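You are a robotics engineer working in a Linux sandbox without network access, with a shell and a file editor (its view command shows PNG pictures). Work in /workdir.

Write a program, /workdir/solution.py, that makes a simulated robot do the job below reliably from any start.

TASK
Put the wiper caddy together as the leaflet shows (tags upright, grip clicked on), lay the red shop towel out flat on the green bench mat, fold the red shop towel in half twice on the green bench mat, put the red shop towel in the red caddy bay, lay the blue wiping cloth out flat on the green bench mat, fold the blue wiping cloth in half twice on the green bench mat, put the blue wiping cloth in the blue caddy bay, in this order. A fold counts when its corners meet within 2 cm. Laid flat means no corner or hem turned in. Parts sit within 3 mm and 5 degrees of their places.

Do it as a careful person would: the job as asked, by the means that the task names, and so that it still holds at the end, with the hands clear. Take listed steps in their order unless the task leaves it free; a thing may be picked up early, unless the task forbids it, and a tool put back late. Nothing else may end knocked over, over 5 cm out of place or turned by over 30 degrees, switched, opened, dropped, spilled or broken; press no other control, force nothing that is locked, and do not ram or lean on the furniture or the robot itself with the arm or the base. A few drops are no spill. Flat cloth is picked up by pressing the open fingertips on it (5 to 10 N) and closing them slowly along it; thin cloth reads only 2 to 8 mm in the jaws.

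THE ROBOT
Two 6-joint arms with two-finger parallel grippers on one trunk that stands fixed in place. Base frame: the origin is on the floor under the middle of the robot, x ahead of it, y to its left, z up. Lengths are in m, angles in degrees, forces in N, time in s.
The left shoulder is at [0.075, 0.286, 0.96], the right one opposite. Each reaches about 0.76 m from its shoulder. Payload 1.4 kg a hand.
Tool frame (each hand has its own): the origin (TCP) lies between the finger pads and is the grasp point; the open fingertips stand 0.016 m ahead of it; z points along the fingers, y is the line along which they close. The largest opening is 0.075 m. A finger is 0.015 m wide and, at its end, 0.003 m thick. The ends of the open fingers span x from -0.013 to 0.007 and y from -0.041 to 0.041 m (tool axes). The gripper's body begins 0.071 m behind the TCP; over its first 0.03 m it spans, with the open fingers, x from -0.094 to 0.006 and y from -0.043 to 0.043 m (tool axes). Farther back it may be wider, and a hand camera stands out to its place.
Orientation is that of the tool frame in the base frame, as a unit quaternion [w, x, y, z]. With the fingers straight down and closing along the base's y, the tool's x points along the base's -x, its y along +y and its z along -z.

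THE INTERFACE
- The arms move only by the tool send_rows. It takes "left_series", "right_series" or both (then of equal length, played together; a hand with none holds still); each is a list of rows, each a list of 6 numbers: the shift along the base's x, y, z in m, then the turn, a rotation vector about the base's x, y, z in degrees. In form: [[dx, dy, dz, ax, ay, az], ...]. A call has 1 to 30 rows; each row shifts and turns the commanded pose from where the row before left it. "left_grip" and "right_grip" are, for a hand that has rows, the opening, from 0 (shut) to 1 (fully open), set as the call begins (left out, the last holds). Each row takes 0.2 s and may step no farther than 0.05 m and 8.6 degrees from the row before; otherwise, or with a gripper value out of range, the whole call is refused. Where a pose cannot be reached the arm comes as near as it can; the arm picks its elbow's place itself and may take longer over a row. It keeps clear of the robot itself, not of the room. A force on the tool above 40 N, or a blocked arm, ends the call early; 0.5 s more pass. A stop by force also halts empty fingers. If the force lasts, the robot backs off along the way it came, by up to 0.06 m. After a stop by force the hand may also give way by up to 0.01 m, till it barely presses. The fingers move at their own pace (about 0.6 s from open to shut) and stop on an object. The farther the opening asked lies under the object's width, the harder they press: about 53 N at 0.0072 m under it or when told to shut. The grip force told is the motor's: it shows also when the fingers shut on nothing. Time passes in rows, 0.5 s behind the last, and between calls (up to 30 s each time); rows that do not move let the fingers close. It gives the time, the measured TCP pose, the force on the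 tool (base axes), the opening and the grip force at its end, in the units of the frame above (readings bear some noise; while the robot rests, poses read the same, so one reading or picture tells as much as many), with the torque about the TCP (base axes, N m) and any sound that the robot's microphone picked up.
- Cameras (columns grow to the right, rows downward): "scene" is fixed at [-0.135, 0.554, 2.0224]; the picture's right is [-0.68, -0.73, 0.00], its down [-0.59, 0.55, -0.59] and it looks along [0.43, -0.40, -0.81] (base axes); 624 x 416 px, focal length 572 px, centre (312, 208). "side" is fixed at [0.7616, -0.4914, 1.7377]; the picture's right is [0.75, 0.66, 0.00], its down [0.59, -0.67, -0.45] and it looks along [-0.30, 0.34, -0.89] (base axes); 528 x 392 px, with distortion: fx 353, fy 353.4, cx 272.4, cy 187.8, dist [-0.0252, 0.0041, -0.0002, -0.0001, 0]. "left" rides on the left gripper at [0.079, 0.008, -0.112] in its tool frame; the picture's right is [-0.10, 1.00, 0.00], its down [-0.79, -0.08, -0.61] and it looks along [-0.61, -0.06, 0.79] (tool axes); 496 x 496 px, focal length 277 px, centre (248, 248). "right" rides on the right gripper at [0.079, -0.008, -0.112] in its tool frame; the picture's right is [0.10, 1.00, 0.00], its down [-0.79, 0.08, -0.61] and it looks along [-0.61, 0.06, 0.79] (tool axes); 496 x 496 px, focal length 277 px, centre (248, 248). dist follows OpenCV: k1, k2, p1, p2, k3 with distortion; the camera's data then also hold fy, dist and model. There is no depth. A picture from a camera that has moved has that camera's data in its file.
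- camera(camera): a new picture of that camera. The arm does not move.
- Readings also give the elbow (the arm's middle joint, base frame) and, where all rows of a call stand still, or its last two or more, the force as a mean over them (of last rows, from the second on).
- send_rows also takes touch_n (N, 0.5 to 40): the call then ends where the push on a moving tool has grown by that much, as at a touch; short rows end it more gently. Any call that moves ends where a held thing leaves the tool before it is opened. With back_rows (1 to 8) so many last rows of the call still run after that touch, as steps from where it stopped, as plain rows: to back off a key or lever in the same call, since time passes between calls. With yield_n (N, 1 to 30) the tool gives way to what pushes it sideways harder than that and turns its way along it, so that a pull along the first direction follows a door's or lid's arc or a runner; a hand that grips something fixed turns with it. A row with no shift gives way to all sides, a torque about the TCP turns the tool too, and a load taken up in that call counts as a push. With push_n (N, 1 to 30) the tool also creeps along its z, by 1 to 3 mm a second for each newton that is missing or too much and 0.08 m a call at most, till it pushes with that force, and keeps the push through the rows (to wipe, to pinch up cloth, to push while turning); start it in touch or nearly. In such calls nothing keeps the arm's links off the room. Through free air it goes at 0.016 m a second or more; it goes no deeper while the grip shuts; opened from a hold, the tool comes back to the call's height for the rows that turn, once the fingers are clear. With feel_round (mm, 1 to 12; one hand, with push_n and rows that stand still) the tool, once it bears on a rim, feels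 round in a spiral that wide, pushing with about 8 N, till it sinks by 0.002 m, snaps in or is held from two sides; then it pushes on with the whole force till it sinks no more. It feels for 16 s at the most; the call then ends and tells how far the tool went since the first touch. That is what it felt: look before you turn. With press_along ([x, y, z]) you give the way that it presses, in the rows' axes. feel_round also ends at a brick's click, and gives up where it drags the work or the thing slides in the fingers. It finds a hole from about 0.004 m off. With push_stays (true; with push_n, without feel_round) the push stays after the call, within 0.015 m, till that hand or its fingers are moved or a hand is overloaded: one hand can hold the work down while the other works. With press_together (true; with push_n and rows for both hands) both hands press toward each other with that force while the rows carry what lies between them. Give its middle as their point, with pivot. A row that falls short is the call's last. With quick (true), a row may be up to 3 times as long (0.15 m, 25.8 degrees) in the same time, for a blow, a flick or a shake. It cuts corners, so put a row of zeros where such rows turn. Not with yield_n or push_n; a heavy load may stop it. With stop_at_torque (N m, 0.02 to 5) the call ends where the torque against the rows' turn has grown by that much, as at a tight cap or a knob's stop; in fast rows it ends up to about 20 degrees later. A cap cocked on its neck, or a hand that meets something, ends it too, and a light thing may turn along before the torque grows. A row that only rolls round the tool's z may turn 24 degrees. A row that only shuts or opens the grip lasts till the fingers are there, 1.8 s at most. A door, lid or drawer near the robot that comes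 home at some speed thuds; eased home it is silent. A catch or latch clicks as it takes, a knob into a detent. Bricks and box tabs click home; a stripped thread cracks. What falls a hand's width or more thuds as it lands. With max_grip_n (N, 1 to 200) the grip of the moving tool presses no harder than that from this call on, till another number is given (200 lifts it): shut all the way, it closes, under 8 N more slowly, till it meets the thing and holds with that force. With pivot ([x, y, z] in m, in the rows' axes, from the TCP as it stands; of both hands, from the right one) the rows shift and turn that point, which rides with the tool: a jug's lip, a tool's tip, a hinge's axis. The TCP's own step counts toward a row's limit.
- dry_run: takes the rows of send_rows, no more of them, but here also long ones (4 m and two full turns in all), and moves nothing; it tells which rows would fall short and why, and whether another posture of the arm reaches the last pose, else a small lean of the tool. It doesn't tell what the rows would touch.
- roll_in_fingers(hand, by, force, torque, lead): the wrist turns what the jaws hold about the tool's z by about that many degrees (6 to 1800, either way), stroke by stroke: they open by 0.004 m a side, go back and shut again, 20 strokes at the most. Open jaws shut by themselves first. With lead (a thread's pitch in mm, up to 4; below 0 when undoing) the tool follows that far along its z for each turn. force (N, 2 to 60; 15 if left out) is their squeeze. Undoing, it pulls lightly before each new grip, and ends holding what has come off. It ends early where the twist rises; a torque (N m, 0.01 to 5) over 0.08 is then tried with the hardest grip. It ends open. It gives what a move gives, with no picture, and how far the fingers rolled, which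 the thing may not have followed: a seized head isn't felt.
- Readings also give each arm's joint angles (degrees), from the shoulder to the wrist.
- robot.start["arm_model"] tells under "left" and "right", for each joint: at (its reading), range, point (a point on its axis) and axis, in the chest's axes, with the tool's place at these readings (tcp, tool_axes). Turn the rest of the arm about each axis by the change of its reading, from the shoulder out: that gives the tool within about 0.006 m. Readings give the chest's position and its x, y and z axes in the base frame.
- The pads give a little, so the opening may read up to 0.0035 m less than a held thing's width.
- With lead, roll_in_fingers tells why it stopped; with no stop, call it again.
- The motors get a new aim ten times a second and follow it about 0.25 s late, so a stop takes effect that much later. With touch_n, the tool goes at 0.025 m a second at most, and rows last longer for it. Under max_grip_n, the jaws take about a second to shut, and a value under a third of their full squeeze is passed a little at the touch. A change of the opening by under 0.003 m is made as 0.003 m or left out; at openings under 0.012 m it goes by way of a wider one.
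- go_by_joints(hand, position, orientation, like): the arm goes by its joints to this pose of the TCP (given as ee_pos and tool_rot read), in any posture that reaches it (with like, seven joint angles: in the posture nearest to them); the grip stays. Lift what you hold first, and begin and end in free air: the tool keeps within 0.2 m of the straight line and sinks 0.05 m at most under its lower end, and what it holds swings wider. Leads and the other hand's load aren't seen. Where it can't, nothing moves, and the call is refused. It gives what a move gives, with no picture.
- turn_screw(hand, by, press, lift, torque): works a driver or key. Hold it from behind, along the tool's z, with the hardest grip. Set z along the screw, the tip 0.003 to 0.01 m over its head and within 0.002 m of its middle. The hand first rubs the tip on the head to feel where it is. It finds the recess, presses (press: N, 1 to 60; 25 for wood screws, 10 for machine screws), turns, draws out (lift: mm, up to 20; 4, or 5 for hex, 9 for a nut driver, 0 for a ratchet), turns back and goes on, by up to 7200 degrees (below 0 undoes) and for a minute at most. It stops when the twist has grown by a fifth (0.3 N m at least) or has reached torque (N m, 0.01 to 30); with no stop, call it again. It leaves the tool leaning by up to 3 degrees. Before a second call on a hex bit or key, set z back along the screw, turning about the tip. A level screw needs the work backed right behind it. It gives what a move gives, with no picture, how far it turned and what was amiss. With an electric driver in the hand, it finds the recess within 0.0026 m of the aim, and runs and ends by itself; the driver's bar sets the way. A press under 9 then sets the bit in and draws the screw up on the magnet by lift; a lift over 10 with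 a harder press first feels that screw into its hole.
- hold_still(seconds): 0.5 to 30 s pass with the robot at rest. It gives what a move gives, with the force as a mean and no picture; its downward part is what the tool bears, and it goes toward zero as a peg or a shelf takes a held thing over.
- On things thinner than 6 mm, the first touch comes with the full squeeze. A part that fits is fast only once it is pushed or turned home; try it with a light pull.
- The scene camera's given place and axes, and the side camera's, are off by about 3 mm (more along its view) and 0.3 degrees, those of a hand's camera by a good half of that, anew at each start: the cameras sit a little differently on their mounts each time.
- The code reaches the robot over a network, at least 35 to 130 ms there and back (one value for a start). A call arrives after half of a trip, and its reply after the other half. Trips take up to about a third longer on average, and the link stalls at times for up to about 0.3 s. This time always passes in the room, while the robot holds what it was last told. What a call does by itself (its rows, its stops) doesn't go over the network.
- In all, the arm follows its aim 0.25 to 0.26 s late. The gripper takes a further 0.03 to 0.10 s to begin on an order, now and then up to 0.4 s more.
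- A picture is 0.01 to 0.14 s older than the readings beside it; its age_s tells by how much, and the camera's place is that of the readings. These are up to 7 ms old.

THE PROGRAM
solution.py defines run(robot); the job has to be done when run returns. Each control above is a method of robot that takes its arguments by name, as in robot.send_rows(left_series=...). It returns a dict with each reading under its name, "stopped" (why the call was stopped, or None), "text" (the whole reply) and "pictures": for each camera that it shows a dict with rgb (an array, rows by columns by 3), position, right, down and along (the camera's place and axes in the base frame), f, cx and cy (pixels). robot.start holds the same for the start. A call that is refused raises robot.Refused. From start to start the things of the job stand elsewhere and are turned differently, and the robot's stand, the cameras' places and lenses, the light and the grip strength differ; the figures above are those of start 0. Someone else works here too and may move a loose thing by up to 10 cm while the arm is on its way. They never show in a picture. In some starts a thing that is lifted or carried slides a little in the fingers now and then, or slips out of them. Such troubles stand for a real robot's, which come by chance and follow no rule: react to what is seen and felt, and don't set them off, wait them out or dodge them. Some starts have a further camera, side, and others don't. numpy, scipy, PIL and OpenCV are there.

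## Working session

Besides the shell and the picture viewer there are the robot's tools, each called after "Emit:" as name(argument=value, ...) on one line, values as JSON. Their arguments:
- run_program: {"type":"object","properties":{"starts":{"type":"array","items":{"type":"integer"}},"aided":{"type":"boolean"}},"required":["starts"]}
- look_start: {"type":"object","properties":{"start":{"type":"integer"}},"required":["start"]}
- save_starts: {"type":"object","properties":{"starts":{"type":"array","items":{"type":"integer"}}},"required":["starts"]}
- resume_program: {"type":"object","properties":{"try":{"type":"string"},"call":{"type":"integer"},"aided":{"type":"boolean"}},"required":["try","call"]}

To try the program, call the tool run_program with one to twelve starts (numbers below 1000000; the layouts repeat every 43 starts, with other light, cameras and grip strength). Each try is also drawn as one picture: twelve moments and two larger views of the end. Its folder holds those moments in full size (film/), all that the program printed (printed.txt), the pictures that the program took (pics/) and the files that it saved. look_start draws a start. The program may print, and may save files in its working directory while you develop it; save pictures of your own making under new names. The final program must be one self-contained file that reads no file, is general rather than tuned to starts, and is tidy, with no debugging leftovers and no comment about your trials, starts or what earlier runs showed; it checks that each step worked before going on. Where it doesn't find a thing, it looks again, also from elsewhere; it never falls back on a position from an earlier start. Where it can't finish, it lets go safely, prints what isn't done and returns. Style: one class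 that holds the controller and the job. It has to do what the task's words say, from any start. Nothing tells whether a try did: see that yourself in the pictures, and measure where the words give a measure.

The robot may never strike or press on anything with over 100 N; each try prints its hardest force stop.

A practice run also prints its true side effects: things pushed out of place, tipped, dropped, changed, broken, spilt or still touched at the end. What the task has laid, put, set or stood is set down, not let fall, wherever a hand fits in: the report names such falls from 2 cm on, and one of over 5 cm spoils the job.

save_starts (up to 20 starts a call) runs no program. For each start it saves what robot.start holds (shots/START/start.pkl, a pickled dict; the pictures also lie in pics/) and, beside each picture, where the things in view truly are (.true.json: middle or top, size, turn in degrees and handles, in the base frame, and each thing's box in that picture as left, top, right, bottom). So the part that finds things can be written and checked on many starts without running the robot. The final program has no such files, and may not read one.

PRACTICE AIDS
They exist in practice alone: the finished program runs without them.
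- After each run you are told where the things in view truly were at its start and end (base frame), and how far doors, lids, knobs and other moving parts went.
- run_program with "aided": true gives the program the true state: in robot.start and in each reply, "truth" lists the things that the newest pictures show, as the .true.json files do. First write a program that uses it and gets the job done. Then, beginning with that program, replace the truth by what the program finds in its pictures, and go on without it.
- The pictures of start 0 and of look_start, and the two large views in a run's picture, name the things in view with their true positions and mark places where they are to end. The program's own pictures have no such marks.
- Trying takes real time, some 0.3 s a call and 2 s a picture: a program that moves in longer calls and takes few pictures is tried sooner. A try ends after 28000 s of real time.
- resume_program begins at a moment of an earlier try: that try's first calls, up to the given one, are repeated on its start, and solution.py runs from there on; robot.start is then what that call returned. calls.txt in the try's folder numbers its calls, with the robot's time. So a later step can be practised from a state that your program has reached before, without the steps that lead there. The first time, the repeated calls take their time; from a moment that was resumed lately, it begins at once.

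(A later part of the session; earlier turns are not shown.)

```bash
cd /workdir; cat src/20_core.py
```

```text
class CaddyJob:
    """The controller for both arms, and the job that it does with them."""

    def __init__(self, robot):
        self.robot = robot
        self.reading = robot.start
        self.bench = (BENCH_HEIGHT * Z, np.eye(3))
        self.caddy = self.leaflet = None
        self.parts = {}
        self.empty_bays = list(BAY_X)
        self.overview = []
        self.random = np.random.default_rng(0)
        self.command = {hand: self.read_pose(hand) for hand in HANDS}
        self.joints = {hand: arm_joints(hand, self.command[hand])[0] for hand in HANDS}
        self.play = {hand: np.zeros(6) for hand in HANDS}
        self.error = {hand: np.zeros(len(ERROR_SPREAD)) for hand in HANDS}
        self.doubt = {hand: np.diag(ERROR_SPREAD ** 2) for hand in HANDS}
        self.mount_shift = {hand: np.zeros(3) for hand in HANDS}
        self.mount = {hand: compose(inverse(self.read_pose(hand)), self.given_camera(robot.start['pictures'][hand]))
                      for hand in HANDS}
        self.gains = dict.fromkeys(robot.start['pictures'])
        self.fixed = {name: None for name in robot.start['pictures'] if name not in HANDS}

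    # ------------------------------------------------------------ where the hands are

    def read_pose(self, hand):
        """The tool's pose in the base frame as the motors tell it."""
        w, x, y, z = self.reading[hand + '_tool_rot']
        return np.array(self.reading[hand + '_ee_pos'], float), Rotation.from_quat([x, y, z, w]).as_matrix()

    def to_bench(self, hand, pose):
        """Where the tool truly is when the motors read this pose."""
        error = error_terms(hand, pose, self.play[hand]) @ self.error[hand]
        return compose(inverse(self.bench), nudged(pose, error))

    def to_motors(self, hand, pose, rounds=2):
        """What the motors read when the tool truly has this pose."""
        read = true = compose(self.bench, pose)
        for _ in range(rounds):
            read = nudged(true, -error_terms(hand, read, self.play[hand]) @ self.error[hand])
        return read

    def pose(self, hand):
        return self.to_bench(hand, self.read_pose(hand))

    def aim(self, hand):
        return self.to_bench(hand, self.command[hand])

    def trail(self, hand):
        """How far the tool lags behind its command."""
        return self.aim(hand)[0] - self.pose(hand)[0]

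    def opening(self, hand):
        return self.reading[hand + '_opening']

    def shoulder(self, hand):
        return carried(inverse(self.bench), ARM_FOOT * [1, SIDE[hand], 1])

    def bearing(self, hand, point):
        return heading(point - self.shoulder(hand))

    def room(self, hand, pose):
        """The least room, in degrees, that a joint has left at this pose."""
        return np.degrees(arm_joints(hand, self.to_motors(hand, pose, 1))[1])

    def within_reach(self, hand, pose, room=2.0, ahead=0.0):
        """The pose, leaning toward or away from the shoulder as little as the arm needs,
        about the point that lies so far ahead of the TCP."""
        read = self.to_motors(hand, pose, 1)
        axis = np.radians(toward(self.bearing(hand, pose[0] - pose[1] @ WRIST_TO_TCP) - 90))
        best = -np.inf, 0
        for lean in sorted(range(-40, 91, 2), key=abs):
            leaning = nudged(read, np.r_[0, 0, 0, lean * self.bench[1] @ axis], carried(read, ahead * Z))
            left = np.degrees(arm_joints(hand, leaning)[1])
            if left >= min(room, best[0] + 0.5):
                best = left, lean
            if left >= room:
                break
        return nudged(pose, np.r_[0, 0, 0, best[1] * axis], carried(pose, ahead * Z))

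    def balls(self, hand, pose):
        centres, radii = arm_balls(hand, compose(self.bench, pose))
        return carried(inverse(self.bench), centres), radii

    def trunk_gap(self, hand, pose):
        centres, radii = arm_balls(hand, compose(self.bench, pose))
        return (np.maximum(centres[:, 0] - TRUNK_FRONT, centres[:, 2] - TRUNK_TOP) - radii)[:len(HAND_BALLS) + 2].min()

    def pushing(self, hand, pose, force):
        """The command under which the soft joints hold this pose while the fingertips exert the force."""
        axes, points, tool = arm_axes(hand, arm_joints(hand, self.to_motors(hand, pose))[0])
        give = np.cross(axes, carried(tool, FINGERTIP * Z) - points) @ (self.bench[1] @ force) / JOINT_STIFFNESS
        return self.to_bench(hand, nudged(tool, give @ np.c_[np.cross(axes, tool[0] - points), axes]))

    def arm_gap(self, poses):
        """The least distance between the two arms; a hand that is not named stays where it is."""
        return ball_gap(*[self.balls(hand, poses.get(hand) or self.pose(hand)) for hand in HANDS])

    def clear_of_each_other(self, poses):
        """The poses, leaning apart about their fingertips as little as the arms need."""
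        for lean in range(0, 50, 2):
            leaning = {hand: nudged(pose, np.r_[0, 0, 0, np.radians(lean) * toward(-90 - 75 * SIDE[hand])],
                                    carried(pose, FINGERTIP * Z)) for hand, pose in poses.items()}
            if self.arm_gap(leaning) > 0.012:
                return leaning
        return poses

    def reach_down(self, hand, point, yaw=None, room=4.0):
        """The most upright pose at a point; the yaw follows the arm unless it is given."""
        point = np.asarray(point, float)
        yaw = self.bearing(hand, point) if yaw is None else yaw
        return self.within_reach(hand, (point, hand_rotation(yaw)), room)

    def tips(self, hand):
        return carried(self.pose(hand), FINGERTIP * Z)

    def tips_pose(self, hand, point, rotation):
        """A pose with the fingertips at a point, as near the rotation as the arm can reach."""
        return self.within_reach(hand, (point - FINGERTIP * rotation[:, 2], rotation), 4.0, FINGERTIP)

    # ------------------------------------------------------------ moving

    def send(self, paths, openings=None, **options):
        """Run the hands through poses given as the motors read them; tells whether they got through."""
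        count = len(next(iter(paths.values())))
        for part in np.array_split(np.arange(count), -(-count // 30)):
            poses = {hand: [self.command[hand]] + [path[i] for i in part] for hand, path in paths.items()}
            arguments = dict(options)
            for hand, path in poses.items():
                arguments[hand + '_series'] = [np.r_[b[0] - a[0], np.degrees(to_rotvec(b[1] @ a[1].T))].tolist()
                                               for a, b in zip(path, path[1:])]
            for hand, width in (openings or {}).items():
                arguments[hand + '_grip'] = float(np.clip(width / FULL_OPENING, 0, 1))
            self.note(self.robot.send_rows(**arguments))
            short = re.search(r'\brows? (\d+)', self.reading['text'])
            for hand, path in poses.items():
                if 'lies on the row' in self.reading['text']:
                    line = [nudged(a, share * np.r_[b[0] - a[0], to_rotvec(b[1] @ a[1].T)])
                            for a, b in zip(path, path[1:]) for share in np.linspace(0, 1, 21)]
                    self.command[hand] = min(line, key=lambda pose: length(pose[0] - self.reading[hand + '_ee_pos']))
                elif self.reading['stopped'] or hand + ' hand out of reach' in self.reading['text']:
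                    self.command[hand] = self.read_pose(hand)
                else:
                    self.command[hand] = path[min(int(short.group(1)), len(part))] if short else path[-1]
            if self.reading['stopped'] or short:
                return False
        return True

    def note(self, reading):
        """Take in a reading, and follow on which side of its backlash each joint lies."""
        self.reading = reading
        for hand in HANDS:
            q = arm_joints(hand, self.read_pose(hand))[0]
            self.play[hand] = np.clip(self.play[hand] + (q - self.joints[hand]) / 0.004, -1, 1)
            self.joints[hand] = q

    def wrist_state(self, hand, pose):
        """Swing and yaw of a pose, the yaw counted so that the wrist never has to pass its stop."""
        swing, yaw = swing_and_yaw(pose[1])
        middle = self.bearing(hand, pose[0] - pose[1] @ WRIST_TO_TCP)
        return np.r_[np.degrees(swing), middle + wrap(yaw - middle)]

    def move(self, goals, speed=0.2, spin=38.0, openings=None, rest=0, **options):
        """Move each hand in straight lines to its pose, or through its list of poses."""
        routes = {hand: [self.aim(hand)] + (goal if isinstance(goal, list) else [goal]) for hand, goal in goals.items()}
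        paths = {hand: [] for hand in routes}
        for leg in range(len(next(iter(routes.values()))) - 1):
            ends = {hand: [np.r_[pose[0], self.wrist_state(hand, pose)] for pose in route[leg:leg + 2]]
                    for hand, route in routes.items()}
            seconds = max(max(length(b[:3] - a[:3]) / speed, length(b[3:] - a[3:]) / spin) for a, b in ends.values())
            rows = int(seconds / 0.2 + 0.98) or 1
            for row in range(rows):
                poses = {}
                for hand, (a, b) in ends.items():
                    state = a + (b - a) * (row + 1) / rows
                    rotation = from_rotvec(np.radians(state[3:6])) @ hand_rotation(state[6])
                    out = (state[:3] - self.shoulder(hand)) * [1, 1, 0]
                    position = state[:3] + max(0, NEAREST_REACH - length(out)) * unit(out)
                    poses[hand] = self.within_reach(hand, (position, rotation), 1.0)
                for hand, pose in self.clear_of_each_other(poses).items():
                    paths[hand].append(self.inside_stops(hand, self.to_motors(hand, pose)))
        paths = self.subdivided(paths, 3 if options.get('quick') else 1)
        return self.send({hand: path + path[-1:] * rest for hand, path in paths.items()}, openings, **options)

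    @staticmethod
    def inside_stops(hand, pose):
        q, room = arm_joints(hand, pose)
        return pose if room >= 0 else arm_axes(hand, np.clip(q, *JOINT_RANGE.T))[2]

    def move_on(self, goals, **options):
        """A short move that allows for how far each tool now trails its command."""
        trail = {hand: twist_between(self.pose(hand), self.aim(hand)) for hand in goals}
        return self.move({hand: [nudged(pose, trail[hand]) for pose in (goal if isinstance(goal, list) else [goal])]
                          for hand, goal in goals.items()}, **options)

    def subdivided(self, paths, allowance):
        """The paths with further rows put in wherever a step is too long for one."""
        last = {hand: self.command[hand] for hand in paths}
        finer = {hand: [] for hand in paths}
        for poses in zip(*paths.values()):
            steps = {hand: np.r_[pose[0] - last[hand][0], to_rotvec(pose[1] @ last[hand][1].T)]
                     for hand, pose in zip(paths, poses)}
            rows = 1 + int(max(max(length(s[:3]) / 0.049, length(s[3:]) / 0.148) for s in steps.values()) / allowance)
            for hand, step in steps.items():
                finer[hand] += [nudged(last[hand], step * (row + 1) / rows) for row in range(rows)]
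                last[hand] = finer[hand][-1]
        return finer

    def follow(self, steps, **options):
        """Move through steps, each of which gives a pose for every hand that takes part."""
        return self.move({hand: [step[hand] for step in steps] for hand in steps[0]}, **options)

    def shift(self, hands, shift, **options):
        return self.move({hand: shifted(self.aim(hand), shift) for hand in hands}, **options)

    def set_fingers(self, openings, rows=1, **options):
        return self.send({hand: [self.command[hand]] * rows for hand in openings}, openings, **options)

    def park_pose(self, hand):
        return self.reach_down(hand, at_height(self.shoulder(hand) + 0.24 * toward(35 * SIDE[hand]), 0.25))

    def park(self, *hands):
        self.move({hand: self.park_pose(hand) for hand in hands})

    # ------------------------------------------------------------ seeing

    @staticmethod
    def given_camera(picture):
        axes = np.array([picture['right'], picture['down'], picture['along']], float).T
        return np.array(picture['position'], float), Rotation.from_matrix(axes).as_matrix()

    def make_view(self, name, picture):
        """A picture with its colour masks and the best known place of its camera."""
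        lens = picture.get('dist')
        if self.gains[name] is None:
            self.gains[name] = white_balance(picture['rgb'])
        image = picture['rgb'].astype(np.float32) * (1 if self.gains[name] is None else self.gains[name])
        view = {'name': name, 'image': image, **colour_masks(image),
                'focus': np.array([picture['f'], picture.get('fy', picture['f'])], float),
                'centre': np.array([picture['cx'], picture['cy']], float) - 0.5,
                'lens': np.zeros(2) if lens is None else np.array(lens[:2], float)}
        if name in HANDS:
            view['tool'] = self.to_bench(name, compose(self.given_camera(picture), inverse(self.mount[name])))
            view['camera'] = compose(view['tool'], shifted(self.mount[name], self.mount_shift[name]))
        else:
            view['camera'] = self.fixed[name] or compose(inverse(self.bench), self.given_camera(picture))
        balls = [ball for hand in HANDS if hand != name for ball in zip(*self.balls(hand, self.pose(hand)))]
        view['clear'] = 1 - hidden_pixels(view, self.opening(name) if name in HANDS else 0, balls)
        return view

    def picture(self, name):
        return self.make_view(name, self.robot.camera(camera=name)['pictures'][name])

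    def look(self, hand):
        """A picture from a hand, placed by the mat and the caddy in it; the arm's error is learnt from that.
        A picture that shows the mat far from where it is expected is taken again, at last with that error in doubt."""
        if length(self.read_pose(hand)[0] - self.command[hand][0]) > 0.016:
            self.command[hand] = self.read_pose(hand)
        terms = np.kron(np.eye(2), self.bench[1].T) @ error_terms(hand, self.read_pose(hand), self.play[hand])
        for doubt in (self.doubt[hand], self.doubt[hand], self.doubt[hand] + np.diag(ERROR_SPREAD ** 2)):
            view = self.picture(hand)
            covariance = terms @ doubt @ terms.T + np.diag(POSE_NOISE ** 2)
            twist, information = self.register(view, view['tool'][0], covariance)
            if not view['astray']:
                view['tool'] = nudged(view['tool'], twist)
                spread = doubt @ terms.T
                gain = np.linalg.solve(np.eye(6) + information @ covariance, information)
                self.error[hand] = self.error[hand] + spread @ np.linalg.solve(covariance, twist)
                self.doubt[hand] = doubt - spread @ ((gain + gain.T) / 2) @ spread.T
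                break
            say('ASTRAY')
        return view

    def open_edges(self, view, colour):
        """The outline points of a colour that the caddy's walls and parts do not cause."""
        pixels = outline_points(view, view[colour])
        if self.caddy is None or not len(pixels):
            return pixels
        parts = covered(view, [box_corners(place, PART_SIZE[name]) for name, place in self.parts.items()])
        pixels = pixels[sample(parts, pixels) == 0]
        at_rim = carried(inverse(self.caddy), on_plane(view, pixels, CADDY_TOP))[:, :2]
        outside = (abs(at_rim) - CADDY_HALF).max(1)
        return pixels[outside > 0.015] if colour == 'green' else pixels[outside < -0.012]

    def register(self, view, about, covariance):
        """Fit the camera's place, and the caddy's, to the edges of the mat and the bays' coloured floors."""
        edges = {colour: self.open_edges(view, colour) for colour in ['green'] + self.empty_bays}

        def misfit(x):
            camera = nudged(view['camera'], x[:6], about)
            off = [rectangle_misfit(view, edges['green'], camera, (MAT_TOP * Z, np.eye(3)), MAT_HALF)]
            for colour in self.empty_bays if self.caddy else ():
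                caddy = nudged(self.caddy, np.array([x[6], x[7], 0, 0, 0, x[8]]))
                patch = compose(caddy, (np.array([BAY_X[colour], 0, PATCH_TOP]), np.eye(3)))
                off.append(rectangle_misfit(view, edges[colour], camera, patch, PATCH_HALF) + 0.2)
            return np.concatenate(off)

        joint = np.diag(np.r_[np.zeros(6), 0.002, 0.002, 0.01] ** 2)
        joint[:6, :6] = covariance
        widest = max(4.0, 1.5 * view['focus'][0] * np.sqrt(np.diag(covariance)[3:].max()))
        scales = np.r_[np.geomspace(widest, 0.7, int(4 * np.log(widest / 0.7))), 0.7]
        x, information, off = robust_fit(misfit, joint, scales)
        view['support'] = int((abs(off) < 1).sum())
        view['astray'] = view['support'] < 40 and len(edges['green']) > 100
        view['caddy moved'] = np.sign(abs(off[len(edges['green']):]) - 1.5).sum() > 25
        if view['support'] < 40:
            return np.zeros(6), np.zeros((6, 6))
        view['camera'] = nudged(view['camera'], x[:6], about)
        if self.caddy:
            self.caddy = nudged(self.caddy, np.array([x[6], x[7], 0, 0, 0, x[8]]))
        loose = information[6:, 6:] + np.linalg.inv(joint[6:, 6:])
        return x[:6], information[:6, :6] - information[:6, 6:] @ np.linalg.solve(loose, information[6:, :6])

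    @staticmethod
    def match_rectangles(views, rectangles, low, high, yaws):
        """The level pose that best lays coloured rectangles (colour, x of the middle, half size)
        over what the views show, and the share of them that is seen."""
        step = 0.006
        grid = level_grid(low, high, step, PATCH_TOP)
        seen = {colour: np.max([sample(view[colour], project(view, grid)) for view in views], 0).astype(np.float32)
                for colour, _, _ in rectangles}
        around = level_grid([-0.27, -0.27], [0.271, 0.271], step, 0.0)
        best = None
        for yaw in yaws:
            score = 0
            for colour, middle, half in rectangles:
                off = (abs((around @ turn(Z, yaw))[..., :2] - [middle, 0]) - half).max(-1)
                kernel = (off < 0) - 0.5 * ((off >= 0) & (off < 0.025))
                score = score + cv2.filter2D(seen[colour], -1, kernel / (off < 0).sum(), borderType=cv2.BORDER_CONSTANT)
            if best is None or score.max() > best[0]:
                best = score.max(), at_height(grid.reshape(-1, 3)[score.argmax()], 0.0), turn(Z, yaw)
        return best[1:], best[0] / len(rectangles)

    def find_mat(self):
        """Set the bench frame on the green mat."""
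        views = [self.picture(name) for name in self.fixed]
        for attempt in range(4):
            mat, share = self.match_rectangles(views, [('green', 0.0, MAT_HALF)], (0.0, -0.9), (1.0, 0.9), range(-42, 43, 3))
            if share > 0.75:
                break
            hand = HANDS[attempt % 2]
            self.move({hand: self.reach_down(hand, [0.35, 0.1 * SIDE[hand] * (attempt // 2 * 2 + 1), 0.36])})
            views.append(self.picture(hand))
            self.park(hand)
        else:
            raise RuntimeError('the green mat is not to be seen')
        edges = [outline_points(view, view['green'], 2) for view in views]

        def place(x):
            return nudged(mat, np.array([x[0], x[1], 0, 0, 0, x[2]]))

        def misfit(x):
            return np.concatenate([rectangle_misfit(view, pixels, view['camera'], shifted(place(x), MAT_TOP * Z), MAT_HALF)
                                   for view, pixels in zip(views, edges)])

        self.bench = compose(self.bench, place(robust_fit(misfit, np.diag([0.02, 0.02, 0.05]) ** 2, [8, 6, 4, 4])[0]))

    def find_caddy(self):
        """Find the caddy by the coloured floors of its bays; gives a view of it."""
        bays = [(colour, x, PATCH_HALF) for colour, x in BAY_X.items()]
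        for target in ((0.02, -0.25, 0), (0.1, -0.36, 0), (0.0, -0.14, 0)):
            self.fly({'right': self.view_pose('right', target, 0.46, 0, 14)})
            self.caddy = None
            caddy, share = self.match_rectangles([self.look('right')], bays, (-0.35, -0.7), (0.45, 0.7), range(-180, 180, 4))
            if share > 0.6:
                self.caddy = caddy
                return self.look('right')
        raise RuntimeError('the caddy is not to be seen')

    def view_pose(self, hand, target, distance, yaw=None, slant=8.0):
        """A pose from which the hand's camera sees the target clear of the fingers, slant degrees off plumb."""
        target = np.asarray(target, float)
        yaw = self.bearing(hand, target) if yaw is None else yaw
        sight = turn(Y, -14) @ Z
        for lean in sorted(range(-45, 70, 3), key=abs):
            rotation = turn(toward(self.bearing(hand, target) - 90), lean) @ hand_rotation(yaw, slant - 14)
            pose = target - rotation @ (distance * sight + self.mount[hand][0]), rotation
            if self.room(hand, pose) > 3 and length((pose[0] - self.shoulder(hand))[:2]) > NEAREST_REACH + 0.02:
                return pose
        return self.reach_down(hand, target + (distance - 0.1) * Z)

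    def calibrate(self):
        """Find the mat and the caddy, and learn each arm's and each camera's error from pictures of them."""
        self.park(*HANDS)
        self.find_mat()
        views = []
        for hand in HANDS:
            ahead = self.bearing(hand, np.zeros(3))
            for target, distance, yaw, slant in (((0, 0, 0), 0.46, 0, 14), ((0.02, 0, 0), 0.36, 55, 14),
                                                 ((-0.03, 0, 0), 0.34, -55, 14), ((0, 0.12 * SIDE[hand], 0), 0.36, 0, 35)):
                self.move({hand: self.view_pose(hand, target, distance, ahead + yaw, slant)})
                views.append(self.look(hand))
            if hand == 'left':
                self.park(hand)
        views = [views[0], views[4], self.find_caddy()]
        self.park('right')
        for name in self.fixed:
            view = self.picture(name)
            caddy = self.caddy
            self.register(view, view['camera'][0], np.diag([0.012] * 3 + [0.008] * 3) ** 2)
            self.fixed[name], self.caddy = view['camera'], caddy
            views.append(view)
        self.leaflet = search_leaflet(views)
```

```bash
cd /workdir; cat src/15_parts.py src/30_assembly.py
```

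```text
# ---------------------------------------------------------------- the caddy's parts

def prism(outline, half_depth):
    return np.vstack([np.add(outline, half_depth), np.subtract(outline, half_depth)])


def part_pieces(name, hidden=0.0):
    """The prisms by whose outlines a part is known, without what its lowest stretch hides.
    A part's frame has its origin under the part's middle and x along it."""
    if name == 'divider':
        return [prism([(x0, 0, z0), (x1, 0, z1)], 0.0025 * Y) for x0, z0, x1, z1 in
                ((-0.035, 0.084, 0.035, 0.084), (-0.096, 0.046, -0.05, 0.07), (0.05, 0.07, 0.096, 0.046))]
    if name == 'grip':
        half = np.array([(0, 0.008, 0), (0, 0.012, 0.0205), (0, 0.008, 0.026)])
        return [prism(np.r_[half, half[::-1] * [1, -1, 1]], 0.045 * X)]
    return [prism([(-0.03, 0, hidden), (0.03, 0, hidden), (0.03, 0, 0.07), (-0.03, 0, 0.07)], 0.002 * Y)]


def part_tone(name, view):
    """An image in which the part stands out from what is around it by about 1."""
    if name not in view:
        r, g, b = np.moveaxis(cv2.GaussianBlur(view['image'], (0, 0), 0.8) + 25, 2, 0)
        view[name] = {'divider': 4 * np.log(g), 'grip': -1.5 * np.log(np.max([r, g, b], 0)),
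                      'red tag': 1.4 * np.log(r / g), 'blue tag': 1.4 * np.log(b / r)}[name]
    return view[name]


def outline_match(name, pieces, views, poses, reach):
    """For many poses (an array of positions, one of rotations): how well the views show the part's outline there."""
    total, seen = 0, 0.15
    for view in views:
        tone, clear = part_tone(name, view), view['clear'].astype(np.float32)
        contrasts, shown, weights = [], [], []
        for piece in pieces:
            corners = project(view, poses[0][:, None] + piece @ poses[1].transpose(0, 2, 1))
            rings = np.arange(len(piece)).reshape(2, -1)
            first = corners[:, np.r_[rings.ravel(), rings[0]]]
            along = corners[:, np.r_[np.roll(rings, 1, 1).ravel(), rings[1]]] - first
            normal = unit(along[..., ::-1] * [1, -1])
            beside = normal @ corners.transpose(0, 2, 1) - (normal * first).sum(-1, keepdims=True)
            outward = (beside.max(-1) < 0.01) * 1.0 - (beside.min(-1) > -0.01)
            points = first + along * np.linspace(0.1, 0.9, 5)[:, None, None, None]
            step = reach * outward[..., None] * normal
            contrasts.append(np.tanh(sample(tone, points - step) - sample(tone, points + step)))
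            shown.append(sample(clear, points + 2 * step) * sample(clear, points - 2 * step))
            weights.append(np.sqrt(length(along)) * abs(outward))
        weights = np.hstack(weights)
        weights = np.dstack(shown) * weights / (5 * weights.sum(1, keepdims=True) + 1e-9)
        total, seen = total + (np.dstack(contrasts) * weights).sum((0, 2)), seen + weights.sum((0, 2))
    return total / seen


def fit_part(name, pieces, views, pose, spread):
    """The pose near the given one that matches the views best, and the match. The spread tells how
    far it may be off, as shifts along and turns about the part's own axes."""
    random = np.random.default_rng(0)
    middle, covariance = np.zeros(6), np.diag(np.square(spread))
    for reach in np.r_[np.linspace(3, 1.5, 6), [1.5] * 4]:
        twists = random.multivariate_normal(middle, covariance, 200, check_valid='ignore')
        poses = carried(pose, twists[:, :3]), pose[1] @ Rotation.from_rotvec(twists[:, 3:]).as_matrix()
        match = outline_match(name, pieces, views, poses, reach)
        best = np.argsort(0.002 * ((twists / np.maximum(spread, 1e-5)) ** 2).sum(1) - match)[:20]
        middle, covariance = twists[best].mean(0), np.cov(twists[best].T) + 0.15 * covariance
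    return compose(pose, (middle[:3], from_rotvec(middle[3:]))), match[best].mean()


def fit_standing_part(name, views, pose):
    pieces = part_pieces(name, STAND_DEPTH)
    return fit_part(name, pieces, views, pose, [0.003, 0.003, 0, 0, 0, 0.006 / PART_SIZE[name][0]])


def search_part(name, views, places):
    """The pose, upright at one of the places, at which the views show the part best, and the match."""
    pieces = part_pieces(name, STAND_DEPTH)
    inner = np.vstack([0.6 * piece + 0.4 * piece.mean(0) for piece in pieces])
    widest = np.ones([15 if name == 'divider' else 81] * 2, np.uint8)
    lacks = [view['clear'] * (1 - np.tanh(cv2.dilate(cv2.morphologyEx(part_tone(name, view), cv2.MORPH_TOPHAT, widest), disc(2))))
             for view in views]

    def promise(points):
        lack = np.max([sample(image, project(view, points)) for view, image in zip(views, lacks)], 0)
        return (1 - lack) * np.any([sample(view['clear'], project(view, points)) for view in views], 0)

    places = places[np.argsort(-promise(places + pieces[0].mean(0)))[:2500]]
    leads = []
    for yaw in np.arange(0, 180, 0.7 / PART_SIZE[name][0]):
        likely = places[np.argsort(-promise(places[:, None] + inner @ turn(Z, -yaw)).mean(1))[:400]]
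        match = outline_match(name, pieces, views, (likely, turn(Z, yaw)[None]), 2.5)
        leads.append((match.max(), (likely[match.argmax()], turn(Z, yaw))))
    leads.sort(key=lambda lead: -lead[0])
    return max((fit_standing_part(name, views, pose) for _, pose in leads[:4]), key=lambda fit: fit[1])


def search_leaflet(views):
    """The pose of the leaflet, which leans back beyond the mat: the middle of its lower edge, with z up along it."""
    _, width, height = LEAFLET_SIZE
    sheet = [prism([(0, -width / 2, 0), (0, width / 2, 0), (0, width / 2, height), (0, -width / 2, height)], 0.001 * X)]
    places = level_grid((0.17, -0.25), (0.42, 0.25), 0.008, 0.001).reshape(-1, 3)
    rotations = [turn(Z, yaw) @ turn(Y, LEAFLET_LEAN) for yaw in range(-24, 25, 2)]
    match = np.array([outline_match('divider', sheet, views, (places, rotation[None]), 4.0) for rotation in rotations])
    rotation, place = np.unravel_index(match.argmax(), match.shape)
    return places[place], rotations[rotation]

    # ------------------------------------------------------------ finding and taking the parts

    def gap_to_things(self, hand, pose, opening, but=None):
        """The least distance from a hand to the caddy and the parts, and from all but its fingers to the bench."""
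        centres, radii = (values[6:] for values in self.balls(hand, pose))
        jaws = jaw_points(pose, opening)
        boxes = [(compose(self.caddy, (np.array(foot), np.eye(3))), size) for foot, size in CADDY_WALLS]
        boxes += [(self.leaflet, LEAFLET_SIZE)] + [(place, PART_SIZE[name]) for name, place in self.parts.items() if name != but]
        return min((centres[:, 2] - radii).min(),
                   *(min(box_gap(jaws, *box).min(), (box_gap(centres, *box) - radii).min()) for box in boxes))

    def fly(self, goals, height=0.15, **options):
        """Move the hands to their poses over the top of everything on the bench."""
        return self.move({hand: [(at_height(position, max(position[2], height)), rotation)
                                 for position, rotation in (self.aim(hand), goal)] + [goal]
                          for hand, goal in goals.items()}, **options)

    def find_part(self, name):
        """Search the bench for a part, and make sure of it from close by; gives the close views."""
        places = level_grid((-0.18, -0.66), (0.45, 0.2), 0.004, PART_FOOT[name]).reshape(-1, 3)
        places = places[(abs(carried(inverse(self.caddy), places)[:, :2]) - CADDY_HALF).max(1) > 0.01]
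        for attempt in range(4):
            if attempt or not self.overview:
                self.overview = []
                for target, yaw in (((0.2, -0.08, 0), 20), ((0.25, -0.35, 0), -5), ((0.15, -0.48, 0), -45), ((-0.04, -0.5, 0), -75)):
                    self.fly({'right': self.view_pose('right', target, 0.4, yaw + 12 * attempt, 26)}, openings={'right': 0.0})
                    self.overview.append(self.look('right'))
            place = search_part(name, self.overview, places)[0]
            views = self.inspect_part(name, place)
            if views:
                return views
            if attempt:
                places = places[length(places - place[0]) > 0.03]
        raise RuntimeError(f'the {name} is not to be found standing on the bench')

    def inspect_part(self, name, place):
        """Fix a part's pose from two close views; gives them, or None if the part is not there."""
        views = []
        top = carried(place, PART_SIZE[name][2] * Z)
        for off in (-45, 15):
            self.fly({'right': self.view_pose('right', top, 0.24, self.bearing('right', top) + off, 28)}, openings={'right': 0.03})
            views.append(self.look('right'))
        near = level_grid(place[0] - 0.012, place[0] + 0.012, 0.003, PART_FOOT[name]).reshape(-1, 3)
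        place, match = search_part(name, views, near)
        say('INSPECT', name, match, place[0], heading(place[1][:, 0]))
        if match < PART_MATCH:
            return None
        self.parts[name] = place
        return views

    def plan_grasp(self, name):
        """The right hand's most upright pose, and its opening, for taking a part across its thickness."""
        place, size = self.parts[name], PART_SIZE[name]
        if name == 'grip':
            choices = itertools.product(range(-24, 65, 4), range(-32, 33, 4), (0, 15, -15, 30, -30, 42, -42, 54, -54),
                                        (0, 0.015, 0.028), (0.021, 0.016, 0.01))
        else:
            choices = itertools.product(range(-24, 67, 3), [0], range(-15, 16, 5), (0, 0.008, 0.015), (0.48 * size[2], 0.027))
        choices = sorted(choices, key=lambda c: np.hypot(c[0], 1.5 * c[1]) + abs(c[2]) + 700 * c[3] - 2500 * c[4])
        for (lean, roll, skew, nearer, overlap), way in itertools.product(choices, (0, 180)):
            rotation = turn(Z, way + skew) @ turn(X, roll) @ hand_rotation(0, lean)
            tips = at_height(0.006 * rotation[:, 2] - nearer * toward(way), size[2] - overlap)
            pose = compose(place, (tips - FINGERTIP * rotation[:, 2], rotation))
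            if arm_joints('right', compose(self.bench, pose))[1] < -0.12:
                continue
            path = [pose, shifted(pose, 0.03 * Z), shifted(pose, -0.02 * pose[1][:, 2])]
            if min(self.room('right', p) for p in path) > 3:
                opening = next((width for width in np.arange(size[1] + 0.015, FULL_OPENING, 0.004)
                                if box_gap(jaw_points(pose, width), place, size).min() > 0.003), None)
                if (opening and jaw_points(pose, opening)[:, 2].min() > 0.003
                        and all(self.gap_to_things('right', p, opening, name) > 0.003 for p in path)):
                    say('GRASP', name, lean, roll, skew, nearer, overlap, way, round(opening, 3))
                    return pose, opening
        raise RuntimeError(f'the {name} is out of reach')

    def holds_part(self, name):
        return -0.0036 < self.opening('right') - PART_SIZE[name][1] < 0.006

    def take_part(self, name, views, wary):
        """Grasp a part and lift it clear; gives its pose in the right hand, or None if that failed.
        When wary, the hand stays off unless its last look shows the part still there."""
        grasp, opening = self.plan_grasp(name)
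        back = -grasp[1][:, 2]
        self.fly({'right': shifted(grasp, 0.02 * back + 0.035 * Z)}, openings={'right': opening}, max_grip_n=200)
        views = views + [self.look('right')]
        planned = self.parts[name]
        say('LAST', fit_standing_part(name, views[-1:], planned)[1])
        if wary and fit_standing_part(name, views[-1:], planned)[1] < PART_MATCH / 2:
            return None
        place = fit_standing_part(name, views, planned)[0]
        grasp = compose(place, compose(inverse(planned), grasp))
        self.move({'right': shifted(grasp, 0.02 * back + 0.012 * Z)}, speed=0.06)
        self.move_on({'right': grasp}, speed=0.04)
        held = compose(inverse(self.pose('right')), place)
        self.set_fingers({'right': 0.0})
        self.report(name)
        if self.holds_part(name) and abs(held[1][1, 0]) < 0.35:
            if self.shift(['right'], 0.035 * Z, speed=0.05) and self.holds_part(name):
                del self.parts[name]
                return held
        self.set_fingers({'right': self.opening('right') + 0.015})
        self.shift(['right'], 0.02 * back + 0.03 * Z, speed=0.08)
        return None

    def set_on_mat(self, name, held):
        """Set the part in the right hand down on the mat, where it can be taken from straight above."""
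        place = np.array([-0.01, -0.04, MAT_TOP]), turn(Z, heading((self.aim('right')[1] @ held[1])[:, 0]))
        pose = compose(place, inverse(held))
        if self.fly({'right': shifted(pose, 0.012 * Z)}) or self.holds_part(name):
            self.move_on({'right': shifted(pose, -0.002 * Z)}, speed=0.03)
            self.set_fingers({'right': PART_SIZE[name][1] + 0.014})
            self.shift(['right'], -0.04 * pose[1][:, 2], speed=0.08)
        self.parts[name] = place

    # ------------------------------------------------------------ putting the caddy together

    def seat_of(self, name):
        """Where a part belongs."""
        position, yaw = PART_SEAT[name]
        return compose(self.caddy, (np.array(position), turn(Z, yaw)))

    def held_for(self, place, held):
        """How the hand holds a part, counted that way round in which it best reaches a place with it."""
        across = np.sign(held[1][1, 1]) * Y
        held = held[0] * [1, 0, 1], from_rotvec(np.cross(held[1][:, 1], across)) @ held[1]
        return max((compose(held, (np.zeros(3), turn(Z, way))) for way in (0, 180)),
                   key=lambda held: self.room('right', compose(place, inverse(held))))

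    def show_part(self, name, held):
        """Hold a part over the mat, and give its pose in the hand as both hands' cameras show it."""
        place = np.array([0.04, -0.07, 0.025]), np.eye(3)
        held = self.held_for(place, held)
        self.fly({'right': compose(place, inverse(held)), 'left': self.view_pose('left', place[0], 0.36, -70, 50)}, CARRY_HEIGHT)
        views = [self.look(hand) for hand in HANDS]
        self.park('left')
        tool = views[1]['tool']
        slides = [compose(tool, compose((np.array([x, 0, z]), turn(Y, angle)), held)) for angle in range(-75, 76, 5)
                  for x in np.arange(-0.018, 0.019, 0.003) for z in np.arange(-0.012, 0.031, 0.003)]
        slid = slides[outline_match(name, part_pieces(name), views, [np.array(values) for values in zip(*slides)], 3.0).argmax()]
        fits = [fit_part(name, part_pieces(name), views, pose, np.array([0.003, 0.001, 0.003, 0.01, 0.04, 0.01]))
                for pose in (compose(tool, held), slid)]
        say('INHAND', name, [round(float(f[1]), 2) for f in fits], *[((compose(inverse(compose(tool, held)), f[0])[0] * 1000).round(1), np.degrees(to_rotvec(compose(tool, held)[1].T @ f[0][1])).round(1)) for f in fits])
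        place, match = fits[int(fits[1][1] > fits[0][1] + 0.04)]
        return compose(inverse(tool), place) if match > PART_MATCH - 0.1 else held

    def fit_in(self, name, held):
        """Carry the part in the right hand to its seat and put it in; tells whether it went in."""
        held = self.held_for(self.seat_of(name), held)
        corner, mouth = PART_SIZE[name][0] / 2 * X, PART_MOUTH[name]

        def tool(along, aside, height, rise=0.0):
            tilt = from_rotvec(rise / PART_SIZE[name][0] * Y)
            return compose(compose(self.seat_of(name), (corner + [along, aside, height] - tilt @ corner, tilt)), inverse(held))

        def offset():
            return carried(inverse(self.seat_of(name)), compose(self.pose('right'), held)[0])

        def down_to(height):
            off = offset()
            return self.holds_part(name) and off[2] < height and abs(off[1]) < 0.0045 and abs(off[0]) < 0.0065

        self.fly({'right': tool(0, 0, mouth + 0.025)}, CARRY_HEIGHT)
        if not self.holds_part(name):
            return False
        self.parts[name] = compose(self.pose('right'), held)
        moved = self.look('right')['caddy moved']
        del self.parts[name]
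        if moved:
            return False
        self.report(name, held)
        if name == 'grip':
            self.move({'right': tool(0, 0, mouth + 0.01)}, speed=0.05)
            self.move_on({'right': tool(0, 0, mouth + 0.003)}, speed=0.03)
            self.report(name, held)
            self.move_on({'right': tool(0, 0, mouth - 0.009)}, speed=0.03)
            self.report(name, held)
            rim = offset()[2]
            for along in (0, 0.0025, -0.0025, 0.005, -0.005):
                if not down_to(mouth - 0.005) and self.holds_part(name):
                    self.move({'right': [tool(along, 0.003, rim + 0.003), tool(along, 0.003, rim - 0.003),
                                         tool(along, -0.006, rim - 0.005), tool(along, 0.001, rim - 0.012)]}, speed=0.02)
                    self.report(name, held)
            went_in = down_to(mouth - 0.005) and self.push_home(shifted(self.pose('right'), -offset()[2] * Z))
            self.report(name, held)
        else:
            lead, wall = (0.0035, 0.0) if name == 'divider' else (0.006, 0.005)
            self.move({'right': tool(-lead, wall, mouth + 0.011, 0.012)}, speed=0.05)
            self.move_on({'right': tool(-lead, wall, mouth + 0.005, 0.012)}, speed=0.03)
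            self.report(name, held)
            self.move_on({'right': [tool(-lead, -wall, mouth + 0.005, 0.012), tool(-lead, -wall, mouth - 0.006, 0.012),
                                    tool(0.005, -wall, mouth - 0.006, 0.012), tool(0.004, -wall, mouth - 0.008),
                                    tool(0, 0, mouth - 0.014)]}, speed=0.02, spin=8)
            self.report(name, held)
            lowest = next((h for h in np.arange(-0.003, mouth - 0.014, 0.002)
                           if self.gap_to_things('right', tool(0, 0, h), 0.01) > 0.001), mouth - 0.014)
            went_in = down_to(mouth - 0.007) and self.move({'right': tool(0, 0, lowest)}, speed=0.03) and down_to(max(lowest, 0) + 0.007)
            self.report(name, held)
        if not went_in:
            self.move({'right': tool(0, 0, mouth + 0.02)}, speed=0.04)
        return went_in

    def push_home(self, pose):
        """Push straight down from a pose, ever harder, until a click is heard; tells whether it was."""
        for force in (14, 22, 30):
            self.move({'right': self.pushing('right', pose, -force * Z)}, speed=0.04, rest=1)
            clicked = bool(re.search(r'heard:.*(snap|click)', self.reading['text']))
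            if clicked or self.reading['stopped']:
                break
        self.move({'right': pose}, speed=0.08)
        return clicked

    def off_seat(self, name):
        """How far a part is seen to be from its seat, as a twist in the seat's axes; None if it is not seen there."""
        seat, views = self.seat_of(name), []
        top = carried(seat, PART_SIZE[name][2] * Z)
        for yaw, slant in ((65, 55), (95, 50)) if 'tag' in name else ((-35, 35), (35, 35)):
            self.fly({'right': self.view_pose('right', top, 0.24, yaw, slant)}, openings={'right': 0.03})
            views.append(self.look('right'))
        place, match = fit_part(name, part_pieces(name, 0.05), views, self.seat_of(name), np.array([0.002, 0.001, 0.005, 0.01, 0.05, 0.01]))
        off = compose(inverse(self.seat_of(name)), place)
        say('SEAT', name, round(match, 2), (off[0] * 1000).round(1), np.degrees(to_rotvec(off[1])).round(1))
        return np.r_[off[0], to_rotvec(off[1])] if match > PART_MATCH - 0.1 else None

    def assemble(self, name):
        views = self.find_part(name)
        for attempt in range(7):
            held = self.take_part(name, views, attempt % 2 == 0)
            if held and (name != 'grip' or self.pose('right')[1][2, 2] < -0.998):
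                self.mark('taken')
                for again in range(4):
                    if self.fit_in(name, held):
                        self.set_fingers({'right': PART_SIZE[name][1] + 0.012})
                        self.shift(['right'], 0.05 * Z, speed=0.08)
                        self.parts[name] = self.seat_of(name)
                        return self.off_seat(name)
                    if not self.holds_part(name):
                        raise RuntimeError('DROPPED ' + name)
                    self.find_caddy()
                    held = self.show_part(name, held)
            if held:
                self.set_on_mat(name, held)
            views = self.inspect_part(name, self.parts.pop(name))
            if not views:
                self.overview = []
                views = self.find_part(name)
```

```bash
cd /workdir; cat src/40_cloth.py
```

```text
    # ------------------------------------------------------------ finding and pinching cloth

    def survey(self, colour):
        """The shape of a cloth on the mat, from both hands' cameras."""
        self.move({hand: self.within_reach(hand, (np.array([-0.13, 0.13 * SIDE[hand], 0.33]),
                                                  hand_rotation(-20 * SIDE[hand])), 4.0) for hand in HANDS},
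                  openings=dict.fromkeys(HANDS, 0.0))
        return self.whole_cloth(colour, [self.look(hand) for hand in HANDS])

    def whole_cloth(self, colour, views):
        """The cloth's shape, with further looks at whatever part of it the views miss."""
        places = [(-0.08, 0.33), (0.17, 0.33), (0.0, 0.0), (0.05, 0.45), (0.2, 0.1)]
        for _ in range(5):
            cloth = cloth_shape(colour, views)
            if cloth and len(cloth['unseen']) < 4:
                break
            place = cloth['unseen'][len(cloth['unseen']) // 2] if cloth else places.pop(0)
            if cloth:
                place = place + 0.3 * (cloth['middle'] - place)
            hand = 'left' if place[1] > -0.02 else 'right'
            self.move({hand: self.view_pose(hand, at_height(place, 0), 0.4), OTHER[hand]: self.park_pose(OTHER[hand])})
            views.append(self.look(hand))
        return cloth_shape(colour, views)

    @staticmethod
    def on_cloth(point, rotation):
        """The pose at which the fingertips' lowest edge lies on flat cloth at a point."""
        height = CLOTH_TOP + max(-0.007 * rotation[2, 0], 0.013 * rotation[2, 0])
        return at_height(point, height) - FINGERTIP * rotation[:, 2], rotation

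    def over_cloth(self, hand, point, height, yaw, lean, tilt=np.zeros(3)):
        """A pose with the fingertips at a height over flat cloth, leaning less where the trunk is in the way."""
        for lean in np.arange(lean, -31, -5):
            pose = shifted(self.on_cloth(point, tipped(tilt) @ hand_rotation(yaw, lean)), height * Z)
            pose = self.within_reach(hand, pose, 2.0, FINGERTIP)
            if self.trunk_gap(hand, pose) > 0.027:
                break
        return pose

    def stances(self, hand, choices, opening):
        """For choices of (cost, yaw, points): the ways to set both fingertips level on the cloth
        at those points, as (cost, poses, the arm's balls at each), cheapest first."""
        found = []
        for (cost, yaw, points), lean in itertools.product(choices, range(-10, 51, 10)):
            poses = [self.on_cloth(point, hand_rotation(yaw, lean)) for point in points]
            if arm_joints(hand, compose(self.bench, poses[0]))[1] > -0.2:
                room = min(self.room(hand, pose) for pose in poses)
                if room > 3:
                    found.append((cost + (lean / 22) ** 2 + max(0, 12 - room) / 10, poses))
        clear = ((cost, poses, [self.balls(hand, pose) for pose in poses])
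                 for cost, poses in sorted(found, key=lambda stance: stance[0])
                 if all(self.trunk_gap(hand, pose) > 0.035 and self.gap_to_things(hand, pose, opening) > 0.008 for pose in poses))
        return list(itertools.islice(clear, 45))

    def pinch_stances(self, hand, cloth, target, width, yaw=None):
        """The stances for pinching near a target, with the ridge along yaw if that is given."""
        ahead = self.bearing(hand, at_height(target, 0))
        first = ahead if yaw is None else ahead + wrap(yaw - ahead, 180)
        choices = []
        for off in range(-165, 181, 15):
            spot = pinch_spot(cloth, target, first + off, width)
            cost = length(spot - target) / 0.012 + abs(off) / 120 + (0 if yaw is None else abs(wrap(off, 180)) / 14)
            choices.append((cost, first + off, [spot]))
        return self.stances(hand, choices, width)

    @staticmethod
    def best_stance(stances):
        """Of each hand's stances the cheapest that keep the arms apart: their poses (None if there are none) and cost."""
        for chosen in sorted(itertools.product(*stances.values()), key=lambda chosen: sum(stance[0] for stance in chosen)):
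            if len(chosen) == 1 or min(map(ball_gap, chosen[0][2], chosen[1][2])) > 0.03:
                return {hand: stance[1] for hand, stance in zip(stances, chosen)}, sum(stance[0] for stance in chosen)
        return None, np.inf

    def stroke(self, lines, force=3.5):
        """Press the shut fingertips on the cloth at the start of each hand's line and slide it to the line's end."""
        stances = {}
        for hand, (start, end) in lines.items():
            ahead = self.bearing(hand, at_height(start, 0))
            stances[hand] = self.stances(hand, [(abs(off) / 120, ahead + off, [start, end]) for off in range(-105, 106, 15)], 0.0)
        poses = self.best_stance(stances)[0]
        if poses is None:
            return False
        say('STROKE', {h: self.wrist_state(h, p[0]).round().tolist() for h, p in poses.items()}, lines)
        self.plan({hand: path[0] for hand, path in poses.items()})
        ways = {hand: unit(at_height(end - start, 0)) for hand, (start, end) in lines.items()}
        if not self.hover({hand: shifted(path[0], -0.015 * ways[hand]) for hand, path in poses.items()}, 0.0):
            return False
        trail = {hand: self.trail(hand) for hand in poses}
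        self.press({hand: path[0] for hand, path in poses.items()}, force)
        say('STROKE on', [(self.tips(h) * 1000).round() for h in poses])
        self.move({hand: shifted(self.pushing(hand, path[1], force * (0.9 * ways[hand] - Z)), trail[hand])
                   for hand, path in poses.items()}, speed=0.06)
        lack = {hand: np.clip((path[1][0] - self.pose(hand)[0]) @ ways[hand], 0, 0.015) for hand, path in poses.items()}
        if max(lack.values()) > 0.003:
            self.move({hand: shifted(self.aim(hand), lack[hand] * ways[hand]) for hand in poses}, speed=0.05)
        say('STROKE off', [(self.tips(h) * 1000).round() for h in poses])
        self.move({hand: [shifted(self.pose(hand), rise * Z) for rise in (0.012, 0.06)] for hand in poses}, speed=0.12)
        return True

    def hover(self, poses, opening):
        """Bring the hands to just above poses on the bench."""
        height = max(0.1, min(self.pose(hand)[0][2] for hand in poses) - 0.18)
        return self.move({hand: [shifted(pose, height * Z), shifted(pose, 0.014 * Z)] for hand, pose in poses.items()},
                         openings=dict.fromkeys(poses, opening), max_grip_n=200)

    def holds_cloth(self, hands):
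        return all(0.0008 < self.opening(hand) < 0.025 for hand in hands)

    def press(self, poses, force):
        """Set the fingertips down at the poses and press on the bench."""
        trail = {hand: self.aim(hand)[0] - self.pose(hand)[0] for hand in poses}
        return self.move({hand: [shifted(pose, trail[hand]), shifted(self.pushing(hand, pose, -force * Z), trail[hand])]
                          for hand, pose in poses.items()}, speed=0.035)

    def pinch(self, cloth, poses, width=PINCH_WIDTH):
        """Press the open fingertips on the cloth and close them, after a miss again farther in;
        tells whether every hand has caught it."""
        poses, empty = dict(poses), list(poses)
        if not self.hover(poses, width):
            return False
        for attempt in range(3):
            self.press({hand: poses[hand] for hand in empty}, PINCH_FORCE)
            self.set_fingers(dict.fromkeys(empty, 0.0))
            empty = [hand for hand in poses if not self.holds_cloth([hand])]
            if not empty or attempt == 2:
                break
            self.move({hand: shifted(poses[hand], 0.02 * Z) for hand in empty}, openings=dict.fromkeys(empty, 0.015))
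            for hand in empty:
                poses[hand] = shifted(poses[hand], 0.006 * unit(at_height(cloth['middle'] - poses[hand][0][:2], 0)))
            self.move({hand: [shifted(poses[hand], rise * Z) for rise in (0.03, 0.014)] for hand in empty},
                      openings=dict.fromkeys(empty, width + 0.004 * attempt))
        self.move({hand: shifted(pose, 0.03 * Z) for hand, pose in poses.items()}, speed=0.1, openings=dict.fromkeys(poses, 0.0))
        return self.holds_cloth(poses)

    def let_go(self, hands, width=0.03):
        self.set_fingers(dict.fromkeys(hands, width))
        self.shift(hands, 0.08 * Z)

    def put_down(self, hands):
        """Give up a grip: lower whatever cloth the hands hold, and let go of it."""
        self.move({hand: shifted(self.pose(hand), (0.012 - self.tips(hand)[2]) * Z) for hand in hands}, speed=0.08)
        self.let_go(hands)
        return False
```

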